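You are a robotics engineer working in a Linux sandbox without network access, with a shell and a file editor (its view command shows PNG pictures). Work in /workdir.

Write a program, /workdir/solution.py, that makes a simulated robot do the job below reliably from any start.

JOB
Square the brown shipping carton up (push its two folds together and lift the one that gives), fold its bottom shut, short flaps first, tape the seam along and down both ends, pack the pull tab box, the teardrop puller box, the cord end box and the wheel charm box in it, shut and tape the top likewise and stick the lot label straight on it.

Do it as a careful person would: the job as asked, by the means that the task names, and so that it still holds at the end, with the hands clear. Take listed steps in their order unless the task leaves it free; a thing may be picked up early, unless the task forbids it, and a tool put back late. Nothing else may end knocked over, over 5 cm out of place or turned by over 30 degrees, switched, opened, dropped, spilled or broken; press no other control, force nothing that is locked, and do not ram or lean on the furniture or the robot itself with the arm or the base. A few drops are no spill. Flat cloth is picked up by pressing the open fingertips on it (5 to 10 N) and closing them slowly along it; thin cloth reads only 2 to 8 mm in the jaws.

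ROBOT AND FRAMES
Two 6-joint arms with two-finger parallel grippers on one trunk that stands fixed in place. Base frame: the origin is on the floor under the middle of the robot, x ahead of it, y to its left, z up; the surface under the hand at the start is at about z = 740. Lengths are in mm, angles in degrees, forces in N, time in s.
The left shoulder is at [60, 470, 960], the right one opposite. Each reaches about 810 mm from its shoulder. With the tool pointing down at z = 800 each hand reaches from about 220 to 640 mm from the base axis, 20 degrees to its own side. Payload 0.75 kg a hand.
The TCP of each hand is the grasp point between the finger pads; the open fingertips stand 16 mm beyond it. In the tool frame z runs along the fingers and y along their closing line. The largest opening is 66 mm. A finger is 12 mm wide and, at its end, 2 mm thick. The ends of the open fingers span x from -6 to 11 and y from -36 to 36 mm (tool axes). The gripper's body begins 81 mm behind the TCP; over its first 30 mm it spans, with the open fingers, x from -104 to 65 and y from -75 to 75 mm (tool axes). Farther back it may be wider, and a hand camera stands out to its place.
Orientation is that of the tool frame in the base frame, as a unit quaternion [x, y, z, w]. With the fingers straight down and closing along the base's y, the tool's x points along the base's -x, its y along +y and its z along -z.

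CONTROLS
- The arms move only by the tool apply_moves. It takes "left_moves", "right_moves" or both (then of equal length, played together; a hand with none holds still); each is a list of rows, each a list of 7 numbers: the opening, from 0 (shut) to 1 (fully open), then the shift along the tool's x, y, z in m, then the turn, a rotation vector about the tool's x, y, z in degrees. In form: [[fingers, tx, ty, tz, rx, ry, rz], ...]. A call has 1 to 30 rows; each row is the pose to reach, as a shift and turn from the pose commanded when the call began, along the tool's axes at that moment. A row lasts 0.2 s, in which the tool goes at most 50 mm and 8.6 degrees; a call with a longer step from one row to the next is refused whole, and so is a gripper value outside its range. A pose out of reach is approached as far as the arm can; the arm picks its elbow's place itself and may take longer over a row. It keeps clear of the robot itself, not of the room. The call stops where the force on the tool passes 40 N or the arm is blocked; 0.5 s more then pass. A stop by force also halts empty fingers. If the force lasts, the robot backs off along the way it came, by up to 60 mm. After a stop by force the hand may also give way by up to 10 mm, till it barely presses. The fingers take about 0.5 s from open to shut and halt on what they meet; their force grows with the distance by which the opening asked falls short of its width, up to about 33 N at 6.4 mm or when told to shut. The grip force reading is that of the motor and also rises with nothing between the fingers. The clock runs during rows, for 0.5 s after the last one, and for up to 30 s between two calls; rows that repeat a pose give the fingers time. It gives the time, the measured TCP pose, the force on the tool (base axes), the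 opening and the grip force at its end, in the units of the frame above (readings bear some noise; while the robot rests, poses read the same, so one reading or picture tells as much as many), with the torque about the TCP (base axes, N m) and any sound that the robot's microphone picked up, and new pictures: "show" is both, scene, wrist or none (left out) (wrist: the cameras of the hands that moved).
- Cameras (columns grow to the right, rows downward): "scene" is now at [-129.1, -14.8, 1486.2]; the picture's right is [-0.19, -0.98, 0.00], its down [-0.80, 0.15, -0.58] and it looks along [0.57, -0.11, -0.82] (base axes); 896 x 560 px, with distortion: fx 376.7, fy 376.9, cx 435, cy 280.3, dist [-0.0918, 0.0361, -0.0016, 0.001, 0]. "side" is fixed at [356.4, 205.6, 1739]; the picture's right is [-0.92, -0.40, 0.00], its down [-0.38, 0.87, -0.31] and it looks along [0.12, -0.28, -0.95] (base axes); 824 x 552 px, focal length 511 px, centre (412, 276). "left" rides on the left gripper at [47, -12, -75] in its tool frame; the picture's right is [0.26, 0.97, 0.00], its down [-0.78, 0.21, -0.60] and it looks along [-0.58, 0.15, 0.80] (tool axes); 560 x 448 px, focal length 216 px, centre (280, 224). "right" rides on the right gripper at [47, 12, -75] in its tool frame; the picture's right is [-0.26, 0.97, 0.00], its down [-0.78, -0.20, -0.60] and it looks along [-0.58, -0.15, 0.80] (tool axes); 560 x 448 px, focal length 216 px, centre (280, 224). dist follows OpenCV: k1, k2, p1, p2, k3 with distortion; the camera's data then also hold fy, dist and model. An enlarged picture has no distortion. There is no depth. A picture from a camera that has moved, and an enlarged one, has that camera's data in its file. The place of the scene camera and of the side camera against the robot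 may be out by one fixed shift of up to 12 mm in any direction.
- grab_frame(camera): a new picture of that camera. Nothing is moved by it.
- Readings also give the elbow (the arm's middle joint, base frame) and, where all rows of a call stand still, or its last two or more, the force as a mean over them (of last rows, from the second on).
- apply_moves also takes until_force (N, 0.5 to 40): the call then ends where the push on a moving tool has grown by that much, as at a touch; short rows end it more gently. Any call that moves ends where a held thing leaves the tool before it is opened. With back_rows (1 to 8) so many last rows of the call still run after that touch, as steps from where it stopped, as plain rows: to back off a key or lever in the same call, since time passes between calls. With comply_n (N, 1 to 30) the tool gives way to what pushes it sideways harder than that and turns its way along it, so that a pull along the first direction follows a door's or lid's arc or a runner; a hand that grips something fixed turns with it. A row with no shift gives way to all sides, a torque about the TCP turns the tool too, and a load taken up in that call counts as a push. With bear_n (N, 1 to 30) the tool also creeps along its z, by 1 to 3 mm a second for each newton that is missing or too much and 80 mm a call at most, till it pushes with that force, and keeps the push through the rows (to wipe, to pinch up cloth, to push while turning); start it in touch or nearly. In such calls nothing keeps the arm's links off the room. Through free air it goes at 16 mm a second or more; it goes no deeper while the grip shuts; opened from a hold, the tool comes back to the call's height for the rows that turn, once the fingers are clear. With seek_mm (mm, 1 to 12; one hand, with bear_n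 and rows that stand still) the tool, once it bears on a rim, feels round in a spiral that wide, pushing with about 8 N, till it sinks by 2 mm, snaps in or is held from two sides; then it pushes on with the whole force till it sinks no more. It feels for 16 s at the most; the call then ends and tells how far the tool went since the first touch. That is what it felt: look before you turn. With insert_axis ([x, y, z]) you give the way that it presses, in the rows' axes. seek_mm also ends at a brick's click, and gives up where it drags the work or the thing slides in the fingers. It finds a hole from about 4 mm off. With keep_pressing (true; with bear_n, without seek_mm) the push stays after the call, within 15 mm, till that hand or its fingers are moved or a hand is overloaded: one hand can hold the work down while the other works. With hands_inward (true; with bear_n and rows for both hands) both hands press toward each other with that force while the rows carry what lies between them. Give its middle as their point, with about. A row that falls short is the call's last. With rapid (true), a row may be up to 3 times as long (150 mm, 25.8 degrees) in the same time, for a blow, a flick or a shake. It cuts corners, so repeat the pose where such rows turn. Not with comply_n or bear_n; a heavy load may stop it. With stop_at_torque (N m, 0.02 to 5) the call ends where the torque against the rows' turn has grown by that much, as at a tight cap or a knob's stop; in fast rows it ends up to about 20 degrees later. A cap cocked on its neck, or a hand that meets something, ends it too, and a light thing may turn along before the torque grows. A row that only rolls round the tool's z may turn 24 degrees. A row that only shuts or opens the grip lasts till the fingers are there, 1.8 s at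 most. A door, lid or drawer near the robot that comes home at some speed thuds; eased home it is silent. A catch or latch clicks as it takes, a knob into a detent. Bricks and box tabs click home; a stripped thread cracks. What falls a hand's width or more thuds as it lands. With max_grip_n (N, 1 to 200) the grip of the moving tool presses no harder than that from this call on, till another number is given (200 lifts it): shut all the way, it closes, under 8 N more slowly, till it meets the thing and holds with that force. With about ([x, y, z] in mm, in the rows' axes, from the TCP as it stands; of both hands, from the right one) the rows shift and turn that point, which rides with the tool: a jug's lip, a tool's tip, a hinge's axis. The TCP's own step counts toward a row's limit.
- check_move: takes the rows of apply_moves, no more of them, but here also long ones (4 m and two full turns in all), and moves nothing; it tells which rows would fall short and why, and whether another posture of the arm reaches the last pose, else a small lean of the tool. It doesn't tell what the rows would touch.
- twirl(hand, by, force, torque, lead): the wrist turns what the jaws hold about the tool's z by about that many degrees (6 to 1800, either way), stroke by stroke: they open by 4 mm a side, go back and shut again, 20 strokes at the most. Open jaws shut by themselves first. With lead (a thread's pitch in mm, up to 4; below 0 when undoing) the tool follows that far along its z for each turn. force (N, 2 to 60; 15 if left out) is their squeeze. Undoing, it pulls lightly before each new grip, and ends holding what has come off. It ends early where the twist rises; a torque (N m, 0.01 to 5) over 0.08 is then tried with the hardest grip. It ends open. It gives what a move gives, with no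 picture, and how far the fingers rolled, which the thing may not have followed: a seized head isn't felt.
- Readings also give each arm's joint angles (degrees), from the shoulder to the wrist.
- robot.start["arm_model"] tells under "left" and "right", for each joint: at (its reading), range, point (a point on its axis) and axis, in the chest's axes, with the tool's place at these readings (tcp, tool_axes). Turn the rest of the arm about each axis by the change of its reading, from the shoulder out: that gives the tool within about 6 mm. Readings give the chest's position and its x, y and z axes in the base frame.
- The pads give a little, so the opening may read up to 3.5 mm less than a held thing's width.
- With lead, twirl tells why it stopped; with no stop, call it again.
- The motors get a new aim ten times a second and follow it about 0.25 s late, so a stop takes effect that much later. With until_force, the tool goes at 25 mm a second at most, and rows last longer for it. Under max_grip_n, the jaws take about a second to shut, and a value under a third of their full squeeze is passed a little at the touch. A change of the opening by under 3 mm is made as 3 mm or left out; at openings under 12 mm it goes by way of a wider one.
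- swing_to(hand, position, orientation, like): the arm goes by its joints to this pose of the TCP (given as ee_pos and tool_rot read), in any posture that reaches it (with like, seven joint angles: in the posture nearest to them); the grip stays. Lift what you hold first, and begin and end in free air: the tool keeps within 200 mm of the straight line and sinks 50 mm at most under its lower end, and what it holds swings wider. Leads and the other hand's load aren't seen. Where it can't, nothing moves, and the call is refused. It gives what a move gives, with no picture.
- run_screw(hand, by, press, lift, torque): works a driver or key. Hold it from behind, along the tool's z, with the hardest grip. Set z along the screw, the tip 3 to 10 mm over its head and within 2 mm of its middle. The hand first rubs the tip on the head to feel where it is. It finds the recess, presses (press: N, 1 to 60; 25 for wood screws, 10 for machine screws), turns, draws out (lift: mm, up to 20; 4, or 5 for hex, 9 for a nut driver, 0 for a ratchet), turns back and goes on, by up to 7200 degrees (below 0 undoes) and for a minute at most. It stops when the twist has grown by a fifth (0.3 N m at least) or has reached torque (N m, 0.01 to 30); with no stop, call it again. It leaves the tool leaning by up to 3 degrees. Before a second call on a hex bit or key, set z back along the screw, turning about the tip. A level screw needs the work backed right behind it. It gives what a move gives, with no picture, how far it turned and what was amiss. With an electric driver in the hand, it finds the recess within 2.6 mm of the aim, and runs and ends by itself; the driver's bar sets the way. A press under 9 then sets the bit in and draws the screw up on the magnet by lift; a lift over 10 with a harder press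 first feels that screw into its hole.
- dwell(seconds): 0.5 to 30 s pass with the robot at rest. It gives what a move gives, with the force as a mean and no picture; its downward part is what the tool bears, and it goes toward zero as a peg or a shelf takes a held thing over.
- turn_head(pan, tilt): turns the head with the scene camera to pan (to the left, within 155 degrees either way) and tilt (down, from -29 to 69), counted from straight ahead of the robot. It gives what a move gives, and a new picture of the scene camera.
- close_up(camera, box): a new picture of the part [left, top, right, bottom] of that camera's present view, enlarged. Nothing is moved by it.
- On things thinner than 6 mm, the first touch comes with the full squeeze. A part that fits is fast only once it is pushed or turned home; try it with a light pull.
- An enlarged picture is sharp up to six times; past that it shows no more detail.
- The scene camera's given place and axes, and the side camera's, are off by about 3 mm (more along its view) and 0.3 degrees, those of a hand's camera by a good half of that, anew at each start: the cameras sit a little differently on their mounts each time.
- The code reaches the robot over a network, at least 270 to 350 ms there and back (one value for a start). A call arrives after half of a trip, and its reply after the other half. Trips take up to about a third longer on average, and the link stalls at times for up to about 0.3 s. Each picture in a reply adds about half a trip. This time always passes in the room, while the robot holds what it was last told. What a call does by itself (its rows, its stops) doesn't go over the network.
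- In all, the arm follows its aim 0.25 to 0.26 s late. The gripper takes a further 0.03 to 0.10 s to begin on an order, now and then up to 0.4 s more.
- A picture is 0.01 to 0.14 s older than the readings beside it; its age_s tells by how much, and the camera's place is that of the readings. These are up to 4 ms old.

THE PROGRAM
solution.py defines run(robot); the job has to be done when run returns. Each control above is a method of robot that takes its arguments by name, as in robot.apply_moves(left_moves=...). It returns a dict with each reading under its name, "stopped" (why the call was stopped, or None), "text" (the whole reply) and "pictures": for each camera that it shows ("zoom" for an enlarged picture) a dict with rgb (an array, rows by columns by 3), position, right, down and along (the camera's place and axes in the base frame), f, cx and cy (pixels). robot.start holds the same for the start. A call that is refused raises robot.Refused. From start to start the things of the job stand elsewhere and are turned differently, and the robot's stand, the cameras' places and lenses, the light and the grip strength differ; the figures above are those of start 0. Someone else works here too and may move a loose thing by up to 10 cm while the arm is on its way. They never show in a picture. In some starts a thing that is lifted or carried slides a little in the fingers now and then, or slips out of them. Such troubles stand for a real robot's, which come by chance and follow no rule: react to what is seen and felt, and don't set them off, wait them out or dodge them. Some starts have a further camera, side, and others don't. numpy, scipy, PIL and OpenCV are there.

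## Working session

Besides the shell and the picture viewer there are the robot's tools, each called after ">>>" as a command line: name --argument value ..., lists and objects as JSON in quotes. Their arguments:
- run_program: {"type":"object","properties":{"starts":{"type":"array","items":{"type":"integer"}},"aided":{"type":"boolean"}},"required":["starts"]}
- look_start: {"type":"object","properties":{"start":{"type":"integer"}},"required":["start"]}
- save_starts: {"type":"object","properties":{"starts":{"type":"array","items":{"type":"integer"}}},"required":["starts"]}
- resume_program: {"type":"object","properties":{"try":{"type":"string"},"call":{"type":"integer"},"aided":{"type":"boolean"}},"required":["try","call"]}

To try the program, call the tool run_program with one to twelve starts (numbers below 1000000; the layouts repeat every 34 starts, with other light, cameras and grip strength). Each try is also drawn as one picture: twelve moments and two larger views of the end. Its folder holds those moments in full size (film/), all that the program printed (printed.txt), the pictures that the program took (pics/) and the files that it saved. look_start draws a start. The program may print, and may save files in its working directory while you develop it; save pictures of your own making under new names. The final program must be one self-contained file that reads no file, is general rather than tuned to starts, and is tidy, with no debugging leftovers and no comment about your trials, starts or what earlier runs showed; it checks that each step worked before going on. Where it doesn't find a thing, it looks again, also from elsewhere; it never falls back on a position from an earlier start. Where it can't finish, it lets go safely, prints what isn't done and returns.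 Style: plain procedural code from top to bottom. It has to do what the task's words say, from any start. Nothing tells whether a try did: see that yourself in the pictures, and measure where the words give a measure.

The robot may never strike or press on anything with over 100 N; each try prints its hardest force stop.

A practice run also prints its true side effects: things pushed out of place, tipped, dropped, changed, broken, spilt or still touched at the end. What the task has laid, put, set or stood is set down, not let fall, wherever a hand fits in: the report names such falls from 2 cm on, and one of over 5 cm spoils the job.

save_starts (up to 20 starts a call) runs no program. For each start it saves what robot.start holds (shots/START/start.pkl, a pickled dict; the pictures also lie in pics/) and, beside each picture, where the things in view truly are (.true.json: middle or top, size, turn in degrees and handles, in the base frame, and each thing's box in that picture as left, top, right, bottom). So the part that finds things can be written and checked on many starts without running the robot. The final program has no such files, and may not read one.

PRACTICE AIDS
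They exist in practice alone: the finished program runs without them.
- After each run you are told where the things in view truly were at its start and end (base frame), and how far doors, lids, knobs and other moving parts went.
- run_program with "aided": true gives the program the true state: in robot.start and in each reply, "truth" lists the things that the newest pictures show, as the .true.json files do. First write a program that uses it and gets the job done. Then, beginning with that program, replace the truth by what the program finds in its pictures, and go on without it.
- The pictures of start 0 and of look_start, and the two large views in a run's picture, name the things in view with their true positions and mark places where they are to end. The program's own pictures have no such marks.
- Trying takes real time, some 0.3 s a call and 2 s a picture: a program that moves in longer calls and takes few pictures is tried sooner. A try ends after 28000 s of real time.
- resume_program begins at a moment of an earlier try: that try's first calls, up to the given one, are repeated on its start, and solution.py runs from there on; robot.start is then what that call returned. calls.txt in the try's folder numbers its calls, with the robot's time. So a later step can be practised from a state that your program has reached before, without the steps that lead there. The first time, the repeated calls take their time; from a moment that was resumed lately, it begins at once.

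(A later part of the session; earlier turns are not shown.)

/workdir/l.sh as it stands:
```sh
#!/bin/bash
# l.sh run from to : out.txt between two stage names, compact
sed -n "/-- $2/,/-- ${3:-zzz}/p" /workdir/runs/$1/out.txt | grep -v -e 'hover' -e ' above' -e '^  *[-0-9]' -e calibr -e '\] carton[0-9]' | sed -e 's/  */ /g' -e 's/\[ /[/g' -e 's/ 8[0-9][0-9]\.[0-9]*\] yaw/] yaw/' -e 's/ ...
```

View /workdir/v/a.png

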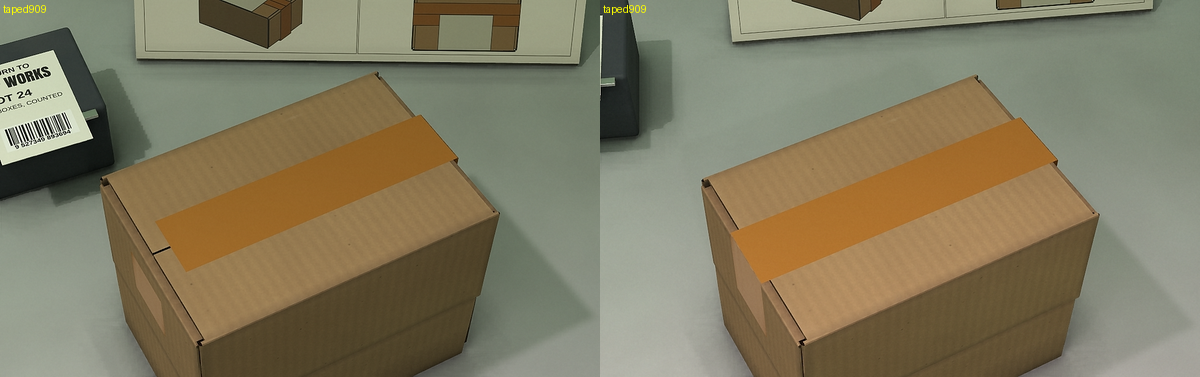

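```bash
cd /workdir && for d in runs/088_start* runs/087*; do grep -E "^(s60|s92|s112|s132|beyond)" $d/out.txt | sed -E 's/t=[0-9]+ d.*\| L \[[^]]*\] R//; s/  */ /g; s/\[ /[/g' | awk '{printf "%s %s | ", $1, $0; if ($1=="beyond") print ""}' | sed -E 's/(s[0-9]+|beyond) (s[0-9]+|beyond) \[[^]]*\] roller/\1/g' | sed "s/^/$(basename $d | cut -c10-) /" | cut -c1-220; done; for d in runs/088_start3[4-6] runs/088_start45; do grep "tape_seam:1334" $d/log.txt | head -4 | sed -E 's/.* e\[/e[/; s/ q.*//' | tr '\n' '|'; echo; done; for d in runs/088_start* runs/087*; do echo $(basename $d) $(sed -n '/^beyond/,/^taped/p' $d/out.txt | grep -E "heard|wall|taped" | sed -E 's/.*heard: /!/; s/.*wall(-?[0-9]+) *F ([0-9.]+) w ([0-9.]+) pry.*/\1:\2/; s/^taped.*/||/' | tr '\n' ' '); done
```

```text
34 s60 [45.5 -0.8 920.6] a 57 | s92 [74.3 -5. 921.1] a 40 | s112 [96.7 -5.8 920.7] a 38 | s132 [143.7 -2.2 901.9] a 47 | beyond [140.3 9.8 900. ] a 37 | 
35 s60 [41.2 1.9 920. ] a 57 | s92 [75.4 -2.5 919.5] a 41 | s112 [95.3 -1. 920.1] a 40 | s132 [140.4 5.8 904. ] a 48 | beyond [136.7 12.5 903. ] a 37 | 
36 s60 [32.1 -0.4 919.5] a 54 | s92 [66.5 -2.6 921. ] a 39 | s112 [88. -4. 920.9] a 37 | s132 [143.3 -2.1 899.5] a 50 | beyond [137.6 7.7 896.3] a 39 | 
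37 s60 [43.6 0.3 920.4] a 58 | s92 [74.6 -4.6 920.5] a 41 | s112 [97.2 -2.4 919. ] a 40 | s132 [136.8 -1.3 906.6] a 47 | beyond [134.9 10.9 906.7] a 36 | 
37 s60 [46.3 -0.9 845.8] a 59 | s92 [77.3 -5. 845.3] a 42 | s112 [95.6 -4.4 846.2] a 40 | s132 [137.1 -3.4 833.4] a 47 | beyond [136. 6.6 828.6] a 37 | 
38 s60 [48.2 -1.9 920.5] a 59 | s92 [78.6 -4.7 920.5] a 42 | s112 [97.5 -3. 920. ] a 40 | s132 [136.3 -1.7 907.3] a 46 | beyond [134.9 5.1 904.9] a 35 | 
38 s60 [48.5 -3.9 845.9] a 59 | s92 [80.4 -6.6 845.7] a 42 | s112 [99.6 -6.9 846.1] a 40 | s132 [138.7 -6.2 833. ] a 46 | beyond [138.1 5.5 826.8] a 36 | 
38 s60 [47.2 -5.2 846.4] a 60 | s92 [78.8 -9.1 845.6] a 43 | s112 [99.2 -6.8 846. ] a 41 | s132 [133.8 -4. 836.5] a 46 | beyond [135.5 5. 828.8] a 36 | 
42 s60 [52.7 -2.4 920.3] a 60 | s92 [81.5 -3.3 920.4] a 42 | s112 [100.3 -3.9 920.1] a 40 | s132 [138.3 -2.5 907.4] a 46 | beyond [135.4 6.4 907.7] a 35 | 
45 s60 [36.9 1.4 920.4] a 56 | s92 [72.8 -2.7 920.1] a 41 | s112 [92.9 -1.2 920.7] a 39 | s132 [137.8 2.9 903.7] a 47 | beyond [135.1 11.7 902. ] a 37 | 
45 s60 [35.6 1.7 846.7] a 56 | s92 [70.8 -5.1 847. ] a 40 | s112 [91.8 -4. 845.8] a 39 | s132 [136.2 2. 829.9] a 47 | beyond [136.2 13.8 827.9] a 38 | 
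49 s60 [51.2 -3.5 920. ] a 60 | s92 [79.6 -8.7 920.5] a 42 | s112 [97.3 -8.7 920.4] a 40 | s132 [140.3 -5.6 906.7] a 47 | beyond [138.7 4.3 906.8] a 37 | 
49 s60 [51.4 -3.3 846.2] a 60 | s92 [81.4 -5.8 844.7] a 44 | s112 [95.8 -3.7 847.3] a 40 | s132 [138.1 -1.9 834.2] a 47 | beyond [136.5 8.5 830.8] a 37 | 
43 s60 [41.4 -2.2 920.8] a 59 | s92 [73.8 -5.4 920.5] a 42 | s112 [92.1 -4.8 921.4] a 40 | s132 [133.6 0.2 908.7] a 47 | beyond [129.8 9.2 909.6] a 36 | 
43 s60 [40.6 1. 845.8] a 59 | s92 [73.1 -2.6 846.5] a 43 | s112 [94.1 -3.3 845.5] a 41 | s132 [131.4 0. 835.4] a 47 | beyond [134.4 9.2 830.2] a 37 | 
e[-2.2 -5.5 -0.2] r[-1 1 -1] F[-1 -11 5] w22.3|e[-8 -6.6 -6.5] r[-1 2 -1] F[-1 -14 3] w22.7|e[-7.2 -4.7 -7.6] r[-1 2 -0] F[-1 -17 1] w22.7|e[-8.1 6 -12.1] r[2 2 -0] F[-2 -20 -4] w21.6|
e[-2.8 -5.4 -2.4] r[-1 1 -1] F[-1 -10 6] w22.4|e[-7.2 -5.2 -7.3] r[-1 2 -0] F[-1 -14 2] w22.7|e[-7.1 -3 -8.4] r[-0 2 -0] F[-0 -16 2] w22.7|e[-6.5 5.5 -11 ] r[2 2 -0] F[-1 -20 -4] w21.8|
e[-5.7 -5.4 -4.3] r[-1 2 -0] F[-1 -11 2] w23.4|e[-9.8 -2.3 -11.4] r[-0 3 -0] F[0 -15 1] w23.4|e[-9.6 -1.3 -11.9] r[1 3 -0] F[0 -17 -0] w23.4|e[-6.1 4.9 -8.2] r[2 1 -0] F[-1 -20 -6] w22.3|
e[-4 -4.9 -2 ] r[-1 1 -1] F[-1 -9 4] w22.8|e[-7.8 -3.2 -8 ] r[-0 2 -0] F[-2 -12 3] w22.8|e[-7.9 -3 -8.9] r[-0 2 -1] F[-1 -14 2] w22.8|e[-6.7 5.6 -8.6] r[2 2 0] F[-1 -17 -4] w21.6|
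088_start34 !rip -12:4.1 !rip -12:4.3 -12:4.7 -12:4.7 -12:5.1 -12:5.3 -30:5.1 !rip -52:5.0 !snap ||
088_start35 -12:3.8 !rip -12:4.0 -12:4.6 -12:4.9 -12:5.1 -12:5.6 -30:5.2 !rip -52:5.2 !snap ||
088_start36 -12:2.7 -12:3.2 -12:3.6 !snap, rip -12:4.4 !rip -30:4.4 -52:4.4 !snap ||
088_start37 -12:4.2 !rip -12:4.4 -12:4.7 -12:5.0 -12:5.3 -30:5.0 !rip -52:5.0 !snap || !rip -12:4.1 !rip -12:4.4 -12:4.8 -12:5.0 -12:5.2 -12:5.5 -30:5.4 !rip, snap, rip -52:5.4 !snap ||
088_start38 !rip -12:4.4 -12:4.6 -12:4.8 -12:5.2 -12:5.3 !rip -30:4.9 -52:4.9 !snap || !rip -12:4.7 -12:4.7 !rip -12:4.9 -12:5.0 -12:5.3 -30:4.9 !rip, snap, rip -52:4.7 !snap !rip -46:4.3 -46:4.2 -46:4.4 -46:4.7 -46:4.9 -46:5.2 !snap, rip -30:4.9 -14:4.8 !rip 2:4.7 !rip !rip, rip !rip !rip !rip !rip -12:4.6 -12:4.7 -12:4.8 -12:5.0 -12:5.4 !rip -30:5.0 !snap, rip -52:4.9 !snap ||
088_start41
088_start42 !rip -12:4.7 -12:4.6 -12:4.9 -12:5.2 -12:5.3 !rip -30:4.7 !rip -52:4.5 !snap ||
088_start45 -12:3.3 -12:3.6 !rip -12:3.9 -12:4.9 !rip -30:4.6 -52:4.6 !snap || -12:3.3 -12:3.7 -12:4.3 !rip -12:4.8 !rip -30:4.8 !snap, rip -52:4.8 !rip !snap ||
088_start46
088_start47
088_start48
088_start49 -12:4.2 !rip -12:4.4 -12:4.7 -12:5.0 -12:5.2 -12:5.3 !rip -30:5.0 !rip -52:4.9 !snap || !snap !thud
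087_start43 !rip wall-12 t=750 d [ 0.6 -1.7 862.1] yaw 0.1 tilt 0 bbf=90 fbf=90 lbf=90 lw=90 rbf=91 | L [ 8.5 11.3 -1.6] R [-11.1 8. 11. ] roller [125.9 11.8 883.9] a 43 !rip wall-12 t=753 d [ 0.6 -1.5 862. ] yaw 0.2 tilt 0 bbf=90 fbf=90 lbf=90 lw=90 rbf=91 | L [ 8.5 11.3 -1.5] R [-8.6 8.8 8.9] roller [126. 11.6 883.9] a 43 wall-12 t=757 d [ 0.5 -1.4 862. ] yaw 0.3 tilt 0 bbf=90 fbf=90 lbf=90 lw=90 rbf=91 | L [ 8.5 11.2 -1.6] R [-6.7 8.3 8.4] roller [126.8 11.8 883.5] a 43 wall-12 t=761 d [ 0.4 -1.4 861.9] yaw 0.3 tilt 0 bbf=90 fbf=90 lbf=90 lw=90 rbf=91 | L [ 8.5 11.2 -1.6] R [-3.4 7.6 5.7] roller [125.8 11.7 884.3] a 43 wall-12 t=764 d [ 0.3 -1.4 861.8] yaw 0.4 tilt 0 bbf=90 fbf=90 lbf=90 lw=90 rbf=91 | L [ 8.4 11.2 -1.6] R [-1. 6.8 5.7] roller [126.9 9.9 884.6] a 42 wall-30 t=768 d [ -0.8 0.4 861.8] yaw 1.0 tilt 0 bbf=90 fbf=90 lbf=90 lw=90 rbf=91 | L [ 8.4 11.3 -1.7] R [-2.1 2.3 9.1] roller [125. 3.3 870.1] a 40 !rip wall-52 t=772 d [ -1. 0.8 861.8] yaw 1.3 tilt 0 bbf=90 fbf=90 lbf=90 lw=90 rbf=91 | L [ 8.3 11.5 -1.7] R [-2.8 1.9 8.4] roller [125.9 4.1 846.2] a 40 !snap || !rip wall-12 t=1422 d [ -1.3 -1.2 787.2] yaw 0.3 tilt 0 btf=90 fbf=90 ftf=90 lbf=90 ltf=90 lw=90 rbf=90 rtf=90 rw=90 | L [ 6.8 10.3 -2.6] R [-10.8 7.1 8. ] roller [126.9 12.2 806.4] a 43 wall-12 t=1426 d [ -1.3 -1.2 787.2] yaw 0.3 tilt 0 btf=90 fbf=90 ftf=90 lbf=90 ltf=90 lw=90 rbf=90 rtf=90 rw=90 | L [ 6.9 10.2 -2.6] R [-8.4 7.1 5.2] roller [127.2 11.8 804.8] a 44 wall-12 t=1429 d [ -1.3 -1.2 787.2] yaw 0.3 tilt 0 btf=90 fbf=90 ftf=90 lbf=90 ltf=90 lw=90 rbf=90 rtf=90 rw=90 | L [ 6.9 10.3 -2.6] R [-5.6 6.3 3.2] roller [125.5 13. 806.2] a 43 wall-12 t=1433 d [ -1.3 -1.2 787.2] yaw 0.3 tilt 0 btf=90 fbf=90 ftf=90 lbf=90 ltf=90 lw=90 rbf=90 rtf=90 rw=90 | L [ 6.9 10.2 -2.6] R [-3.5 5.3 1.1] roller [125.6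 12.8 805.4] a 42 wall-12 t=1436 d [ -1.3 -1.2 787.2] yaw 0.3 tilt 0 btf=90 fbf=90 ftf=90 lbf=90 ltf=90 lw=90 rbf=90 rtf=90 rw=90 | L [ 7. 10.2 -2.6] R [-1.3 5.3 -0.6] roller [126.2 11.1 804.2] a 43 !rip wall-30 t=1440 d [ -1.3 -1.2 787.2] yaw 0.3 tilt 0 btf=90 fbf=90 ftf=90 lbf=90 ltf=90 lw=90 rbf=90 rtf=90 rw=90 | L [ 7. 10.2 -2.7] R [-1.4 3.2 4.7] roller [125.3 11.3 792.2] a 41 !snap, rip wall-52 t=1444 d [ -1.3 -1.2 787.2] yaw 0.3 tilt 0 btf=90 fbf=90 ftf=90 lbf=90 ltf=90 lw=90 rbf=90 rtf=90 rw=90 | L [ 7. 10.2 -2.7] R [-1.8 2.5 4.2] roller [127.1 9.5 768.4] a 42 !snap ||
```

```bash
cd /workdir; ls; wc -l dev/*.py | tail -50; cat b.sh r.sh k.sh
```

```text
__pycache__
b.sh
dev
dev_bak_1400
k.sh
l.sh
o.sh
pics
r.sh
runs
shots
solution.py
start0
v
    20 dev/e6.py
    43 dev/e7.py
    16 dev/e8.py
    39 dev/e9.py
    11 dev/ed.py
   271 dev/find.py
    18 dev/fitk.py
    31 dev/fric.py
    14 dev/kin.py
    20 dev/lay.py
   137 dev/lib0.py
    14 dev/m1.py
    53 dev/m2.py
    10 dev/mont.py
    12 dev/off.py
    17 dev/offl.py
    30 dev/ol.py
   466 dev/prep.py
    18 dev/rect.py
    28 dev/srch.py
    27 dev/srch2.py
    42 dev/srch3.py
   609 dev/steps.py
    11 dev/sweep.py
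    48 dev/t1.py
    14 dev/t10.py
    32 dev/t11.py
    13 dev/t12.py
    10 dev/t13.py
    11 dev/t14.py
    10 dev/t15.py
    18 dev/t16.py
     9 dev/t17.py
     7 dev/t18.py
    16 dev/t19.py
    14 dev/t2.py
    23 dev/t3.py
    11 dev/t4.py
    14 dev/t5.py
    21 dev/t6.py
    23 dev/t7.py
    14 dev/t8.py
    12 dev/t9.py
     7 dev/tp.py
   173 dev/vision.py
   119 dev/vision0.py
    30 dev/win.py
    19 dev/win2.py
    15 dev/x1.py
  4119 total
#!/bin/bash
# b.sh files... : build solution.py from core + dbg + given dev files
cd /workdir; f=""; for x in "$@"; do f="$f dev/$x.py"; done; cat dev/core.py dev/dbg.py $f > solution.py; python3 -m py_compile solution.py
#!/bin/bash
# r.sh [UNTIL=stage] run:mark ... : build solution.py for resumes at these marks; prints the call numbers
cd /workdir
python3 - "$@" > dev/_state.py <<'P'
import sys,glob,json
S=[]
for a in sys.argv[1:]:
    if '=' in a: print('%s=%r'%tuple(a.split('='))); continue
    run,mk=a.split(':'); d=sorted(glob.glob(f'/workdir/runs/{run}*'),key=len)[0]
    L=[l for l in open(d+'/marks.txt') if l.split()[0]==mk][-1]; st=json.loads(L.split(' ',1)[1]); S.append(st)
    print(d.split('/')[-1],[l.strip() for l in open(d+'/calls.txt') if 'dwell' in l and abs(float(l.split()[1])-st['time'])<.6],file=sys.stderr)
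print('STATES=%r'%S)
P
./b.sh _state vision find steps prep m2
#!/bin/bash
# k.sh run from [to]
./l.sh "$@" | sed -E 's/ (bbf|fbf|lbf|rbf)=90//g; s/ (btf|ftf|ltf|rtf)=90//g; s/ \| L \[[^]]*\]//'
```

```bash
cd /workdir; cat dev/core.py
```

```text
import re
from functools import partial

import numpy as np
import cv2
from scipy.spatial.transform import Rotation

HANDS = ('left', 'right')
JOINTS = [0, 1, 3, 4, 5, 6]
TABLE = 740.0
FULL_STRETCH = 592

# Joint servos: stiffness (N m / rad), droop under the arm's weight (deg / N m), friction band (deg).
STIFFNESS = np.array([65, 265, 230, 10, 37, 10.0])
DROOP = np.array([0, .11, .11, .35, .15, 0])
FRICTION = np.array([.13, .25, .48, .2, .25, .24])
FRICTION_PER_LOAD = np.array([0, .055, 0, .1, .1, 0])

bot = None
arm = {}
latest = {}


class Trouble(Exception):
    """A step did not go as planned."""


# ---------------------------------------------------------------- geometry

def vec(*a):
    return np.array(a if len(a) > 1 else a[0], float)


def unit(v):
    return vec(v) / np.linalg.norm(v)


def rot(v):
    return Rotation.from_rotvec(np.radians(vec(v))).as_matrix()


def rotvec(R):
    return np.degrees(Rotation.from_matrix(R).as_rotvec())


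def rx(a):
    return rot([a, 0, 0])


def ry(a):
    return rot([0, a, 0])


def rz(a):
    return vec([cosd(a), -sind(a), 0], [sind(a), cosd(a), 0], [0, 0, 1])


def axes(z, y):
    """Tool orientation with the fingers along z and the closing line nearest to y."""
    z = unit(z)
    y = unit(vec(y) - z * (vec(y) @ z))
    return np.column_stack([np.cross(y, z), y, z])


def between(start, goal, f):
    return vec(start) + (vec(goal) - start) * f


def sind(a):
    return np.sin(np.radians(a))


def cosd(a):
    return np.cos(np.radians(a))


DOWN = axes([0, 0, -1], [0, 1, 0])
UP = vec(0, 0, 1)


# ---------------------------------------------------------------- arms

def forward(h, q):
    """Tool place, tool axes, and the joints' points and axes at these true joint angles."""
    a = arm[h]
    R, t, points, lines = np.eye(3), a['chest'].copy(), [], []
    for c, u, K, angle in zip(a['points'], a['axes'], a['cross'], np.radians(q - a['zero'])):
        points.append(R @ c + t)
        lines.append(R @ u)
        Q = np.eye(3) + np.sin(angle) * K + (1 - np.cos(angle)) * K @ K
        t = t + R @ (c - Q @ c)
        R = R @ Q
    return R @ a['tcp'] + t, R @ a['tool'], vec(points), vec(lines)


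def joint_step(state, p, R):
    """Joint change (deg) that takes the arm from this state toward a pose, and how far off it is."""
    p0, R0, points, lines = state
    miss = np.r_[p - p0, np.radians(rotvec(R @ R0.T)) * 200]
    J = np.vstack([np.cross(lines, p0 - points).T, lines.T * 200])
    return np.degrees(J.T @ np.linalg.solve(J @ J.T + 30 * np.eye(6), miss)), np.linalg.norm(miss)


def inverse(h, p, R, q):
    for _ in range(25):
        step, miss = joint_step(forward(h, q), p, R)
        if miss < .1:
            break
        q = np.clip(q + step * min(1, 15 / np.abs(step).max()), *arm[h]['range'])
    return q, miss


def posture(h, p, R):
    """Joint angles for a tool pose, with the wrist bent the usual way."""
    wrist = p - 200 * R[:, 2] - arm[h]['shoulder']
    waist = np.degrees(np.arctan2(wrist[1], wrist[0])) * arm[h]['axes'][0][2]
    found = [inverse(h, p, R, vec(waist, 15, 90, forearm, 60, roll)) for forearm in (0, -100, 100) for roll in (0, -120, 120)]
    return min(found, key=lambda f: max(f[1], .5) + 5 * (f[0][4] < 0))[0]


def weight_torque(p, R, points, lines):
    torque = np.cross(lines, p - 120 * R[:, 2] - points)[:, 2] * .012
    torque[:3] += np.cross(lines, (points[2] + points[4]) / 2 - points)[:3, 2] * .01
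    torque[1] += np.cross(lines[1], points[2] - points[1])[2] * .008
    return torque


def command_for(h, p, R, push):
    """The pose to command so that the soft arm gets to (p, R) and pushes there with that force."""
    a = arm[h]
    q, _ = inverse(h, p, R, a['q'])
    a['side'] = np.clip(a['side'] + (q - a['q']) / .08, -1, 1)
    a['trim'] *= np.exp(-np.abs(q - a['q']).max() / 40)
    a['q'] = q
    p0, R0, points, lines = forward(h, q)
    weight = weight_torque(p0, R0, points, lines)
    torque = np.cross(lines, p0 + R0 @ a['contact'] - points) @ push / 1000
    torque += np.cross(lines, p0 + R0 @ a['load_at'] - points)[:, 2] * a['load'] / 1000
    lead = DROOP * weight + a['side'] * (FRICTION + FRICTION_PER_LOAD * np.abs(weight))
    p1, R1, _, _ = forward(h, q - a['offset'] + lead + a['trim'] + np.degrees(torque / STIFFNESS))
    p, R = p + p1 - p0 - a['shift'], R1 @ R0.T @ R
    stretch = p - 200 * R[:, 2] - a['shoulder']
    return p - stretch * max(0, 1 - FULL_STRETCH / np.linalg.norm(stretch)), R


def take_readings(reply):
    """Notes a reply; the hands' poses are corrected by the joints' offsets and the arm's shift."""
    latest.clear()
    latest.update(reply)
    for h in HANDS:
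        a = arm[h]
        a['read'] = vec(reply[h + '_ee_pos']), Rotation.from_quat(reply[h + '_tool_rot']).as_matrix()
        q = vec(reply[h + '_joint angles'])[JOINTS]
        (p0, R0, _, _), (p1, R1, _, _) = forward(h, q), forward(h, q + a['offset'])
        a.update(at=a['read'][0] + p1 - p0 + a['shift'], facing=R1 @ R0.T @ a['read'][1], angles=q + a['offset'],
                 force=vec(reply[h + '_wrist_force']), width=reply[h + '_gripper_width'])
    return reply


def adopt(h):
    """Plan on from where the hand is read to be."""
    a = arm[h]
    a.update(p=a['at'].copy(), R=a['facing'].copy(), q=a['angles'].copy(), push=np.zeros(3),
             side=np.zeros(6), trim=np.zeros(6))


def restart(h):
    """Commands the pose where the hand is, so that the commanded pose is known again."""
    a = arm[h]
    adopt(h)
    p, R = command_for(h, a['p'], a['R'], a['push'])
    try:
        take_readings(bot.swing_to(hand=h, position=p.tolist(), orientation=Rotation.from_matrix(R).as_quat().tolist(),
                                   like=list(map(float, latest[h + '_joint angles']))))
        a['sent'] = a['read'] if latest['stopped'] else (p, R)
    except bot.Refused:
        a['sent'] = a['read']


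def start_arms(robot):
    global bot
    bot = robot
    for h in HANDS:
        m = robot.start['arm_model'][h]
        pick = lambda key: vec([m[key][j] for j in JOINTS])
        lines = vec([unit(u) for u in pick('axis')])
        arm[h] = dict(chest=vec(robot.start['chest position']), points=pick('point'), axes=lines, zero=pick('at'),
                      cross=[np.cross(np.eye(3), u) for u in lines], range=pick('range').T, tcp=vec(m['tcp']),
                      tool=vec(m['tool_axes']).T, contact=vec(2.5, 0, 16), load=0.0, load_at=np.zeros(3),
                      offset=np.zeros(6), shift=np.zeros(3), holds=None, g=min(1.0, robot.start[h + '_gripper_width'] / 66))
        arm[h]['shoulder'] = arm[h]['chest'] + arm[h]['points'][1]
    take_readings(robot.start)


def to(p=None, R=None, g=None, push=None):
    """A way point: place of the hand's contact point, orientation, opening and push. None keeps each as it is."""
    return p, R, g, push


def via(h, p, R, g=None):
    """Way points for a straight line on which the wrist's joints turn evenly."""
    a = arm[h]
    start, turn = aim(h), posture(h, vec(p) - R @ a['contact'], R) - a['q']
    parts, ways = int(max(np.abs(turn).max() / 15, np.linalg.norm(p - start) / 45)) + 1, []
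    for f in np.arange(1, parts) / parts:
        q = a['q'] + turn * f
        for _ in range(5):
            place, facing, points, lines = forward(h, q)
            place = place + facing @ a['contact']
            q[:3] += np.degrees(np.linalg.solve(np.cross(lines[:3], place - points[:3]).T, between(start, p, f) - place)).clip(-15, 15)
            q[2] = max(q[2], 45)
        ways.append(to(place, facing, g))
    return ways + [to(p, R, g)]


def aim(h):
    """Where the hand's contact point is meant to be."""
    return arm[h]['p'] + arm[h]['R'] @ arm[h]['contact']


def point(h):
    """Where the hand's contact point is read to be."""
    return arm[h]['at'] + arm[h]['facing'] @ arm[h]['contact']


def rows_needed(h, start, end):
    """The rows that a step takes. A stretched arm goes slowly, or its joints' friction would read as a collision."""
    was, now = (np.linalg.norm(pose[0] - 200 * pose[1][:, 2] - arm[h]['shoulder']) for pose in (start, end))
    return max(np.linalg.norm(end[0] - start[0]) / 48, np.linalg.norm(rotvec(start[1].T @ end[1])) / 8.4,
               abs(was - now) / np.interp(max(was, now), [525, 550, 563, 580], [50, 12, 3.5, 2]))


def send(rows, again=3, **options):
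    """Plays rows of commanded poses, {hand: [(p, R, g)]}. It goes on after a stop that only a flap or a stretched arm causes."""
    fine = {h: [] for h in rows}
    before = {h: arm[h]['sent'] for h in rows}
    for i in range(len(next(iter(rows.values())))):
        parts = int(max(rows_needed(h, before[h], rows[h][i]) for h in rows)) + 1
        for h in rows:
            (p0, R0), (p, R, g) = before[h], rows[h][i]
            fine[h] += [(p0 + (p - p0) * k / parts, R0 @ rot(rotvec(R0.T @ R) * k / parts), g) for k in range(1, parts + 1)]
            before[h] = p, R
    count = len(next(iter(fine.values())))
    for i in range(0, count, 30):
        moves = {}
        for h in fine:
            p0, R0 = arm[h]['sent']
            moves[h + '_moves'] = [list(map(float, np.r_[g, R0.T @ (p - p0) / 1000, rotvec(R0.T @ R)]))
                                   for p, R, g in fine[h][i:i + 30]]
            arm[h]['sent'] = fine[h][min(i + 30, count) - 1][:2]
        why = take_readings(bot.apply_moves(**moves, **options))['stopped']
        if not why and 'out of reach' not in latest['text']:
            continue
        plans = {h: dict(arm[h]) for h in HANDS}
        for h in HANDS:
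            restart(h)
        stop = re.search(r'row (\d+) \((\w+) hand', why or '')
        require(stop, why or 'a pose was out of reach')
        a = arm[stop.group(2)]
        if 'left the tool' in why and a['holds']:
            lost = a['holds']
            a.update(holds=None, load=0.0)
            raise Trouble(f'the {lost} slipped out of the hand')
        require(again and ('left the tool' in why or re.search('limit at 4[01] N', why) and a['angles'][2] < 62), why)
        done = i + int(stop.group(1)) - 1
        rest = {h: fine[h][done:] if h in fine else [plans[h]['sent'] + (plans[h]['g'],)] * (count - done) for h in HANDS}
        for h in HANDS:
            arm[h].update({key: plans[h][key] for key in ('p', 'R', 'q', 'push', 'side', 'trim')})
        return send(rest, again - 1, **options)


def move(left=None, right=None, step=35, turn=7, **options):
    """Takes the hands through their way points, leg by leg together; step and turn are per row."""
    ways = {h: w if isinstance(w, list) else [w] for h, w in zip(HANDS, (left, right)) if w is not None}
    rows = {h: [] for h in ways}
    for i in range(max(map(len, ways.values()))):
        legs, count = {}, 1
        for h in ways:
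            a = arm[h]
            p, R, g, push = ways[h][i] if i < len(ways[h]) else to()
            shift = np.zeros(3) if p is None else vec(p) - aim(h)
            spin = np.zeros(3) if R is None else rotvec(a['R'].T @ R)
            more = np.zeros(3) if push is None else vec(push) - a['push']
            a['g'] = a['g'] if g is None else g
            legs[h] = aim(h), shift, a['R'], spin, a['push'], more
            count = max(count, np.linalg.norm(shift) / step, np.linalg.norm(spin) / turn, np.linalg.norm(more) / 4)
        count = int(np.ceil(count - 1e-6))
        for h, (p, shift, R, spin, push, more) in legs.items():
            a = arm[h]
            for f in np.arange(1, count + 1) / count:
                a['R'] = R @ rot(spin * f)
                a['p'] = p + shift * f - a['R'] @ a['contact']
                a['push'] = push + more * f
                rows[h].append(command_for(h, a['p'], a['R'], a['push']) + (a['g'],))
    return send(rows, **options)


def go(h, ways, **options):
    return move(**{h: ways}, **options)


def settle(*hands, within=1.0, tries=3):
    """Trims the commands of free hands until the readings agree with the plan."""
    for _ in range(tries):
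        off = [h for h in hands if np.linalg.norm(point(h) - aim(h)) > within]
        if not off:
            break
        for h in off:
            a = arm[h]
            p, R, points, lines = forward(h, a['angles'])
            miss, _ = joint_step((a['at'], a['facing'], points, lines), a['p'], a['R'])
            way = np.where(np.abs(miss) > .05, np.sign(miss), a['side'])
            a['trim'] += np.clip(miss * np.where(way * a['side'] > .5, 1, .4), -3, 3)
            a['side'] = way
        move(**{h: [to(), to()] for h in off})


def give(h, direction):
    """Millimetres that the hand's contact point yields per newton along a direction."""
    p, R, points, lines = forward(h, arm[h]['q'])
    lever = np.cross(lines, p + R @ arm[h]['contact'] - points) @ direction
    return np.sum(lever ** 2 / STIFFNESS) / 1000


def feel(ways, reach=40, hold=3, firm=4.5):
    """Steps the hands on, {hand: direction}, until each meets something; it then rests there with a light push."""
    todo, gone, free = list(ways), dict.fromkeys(ways, 0), {}
    while todo and min(gone[h] for h in todo) < reach:
        steps = {h: np.clip(6 * give(h, ways[h]), 3, 8) for h in todo}
        move(**{h: to(aim(h) + steps[h] * ways[h]) for h in todo}, step=8)
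        for h in list(todo):
            gone[h] += steps[h]
            force = -arm[h]['force'] @ ways[h]
            free[h] = min(free.get(h, 7), force) if h in free else np.clip(force, 2, 7)
            short = lag(h) @ ways[h]
            if force > max(free[h], 2) + firm and short > 0:
                todo.remove(h)
                arm[h]['p'] = arm[h]['p'] - short * ways[h]
                arm[h]['q'] = inverse(h, arm[h]['p'], arm[h]['R'], arm[h]['q'])[0]
                arm[h]['push'] = hold * ways[h]
    move(**{h: to() for h in ways})
    return not todo


def require(condition, otherwise):
    if not condition:
        raise Trouble(otherwise)


def lag(h):
    """How far the hand's contact point is held back from its aim."""
    return aim(h) - point(h)


def bear(h):
    """Moves a pushing hand's aim to where the surface is felt, so that the whole push arrives. Gives that shift."""
    way, start = unit(arm[h]['push']), aim(h)
    for _ in range(3):
        short = lag(h) @ way
        if abs(short) < 2.5:
            break
        go(h, [to(aim(h) - way * np.clip(short, -12, 12)), to()], step=6)
    return aim(h) - start


def heard(sound):
    return re.search(rf'heard:.*\b{sound}\b', latest['text']) is not None
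```

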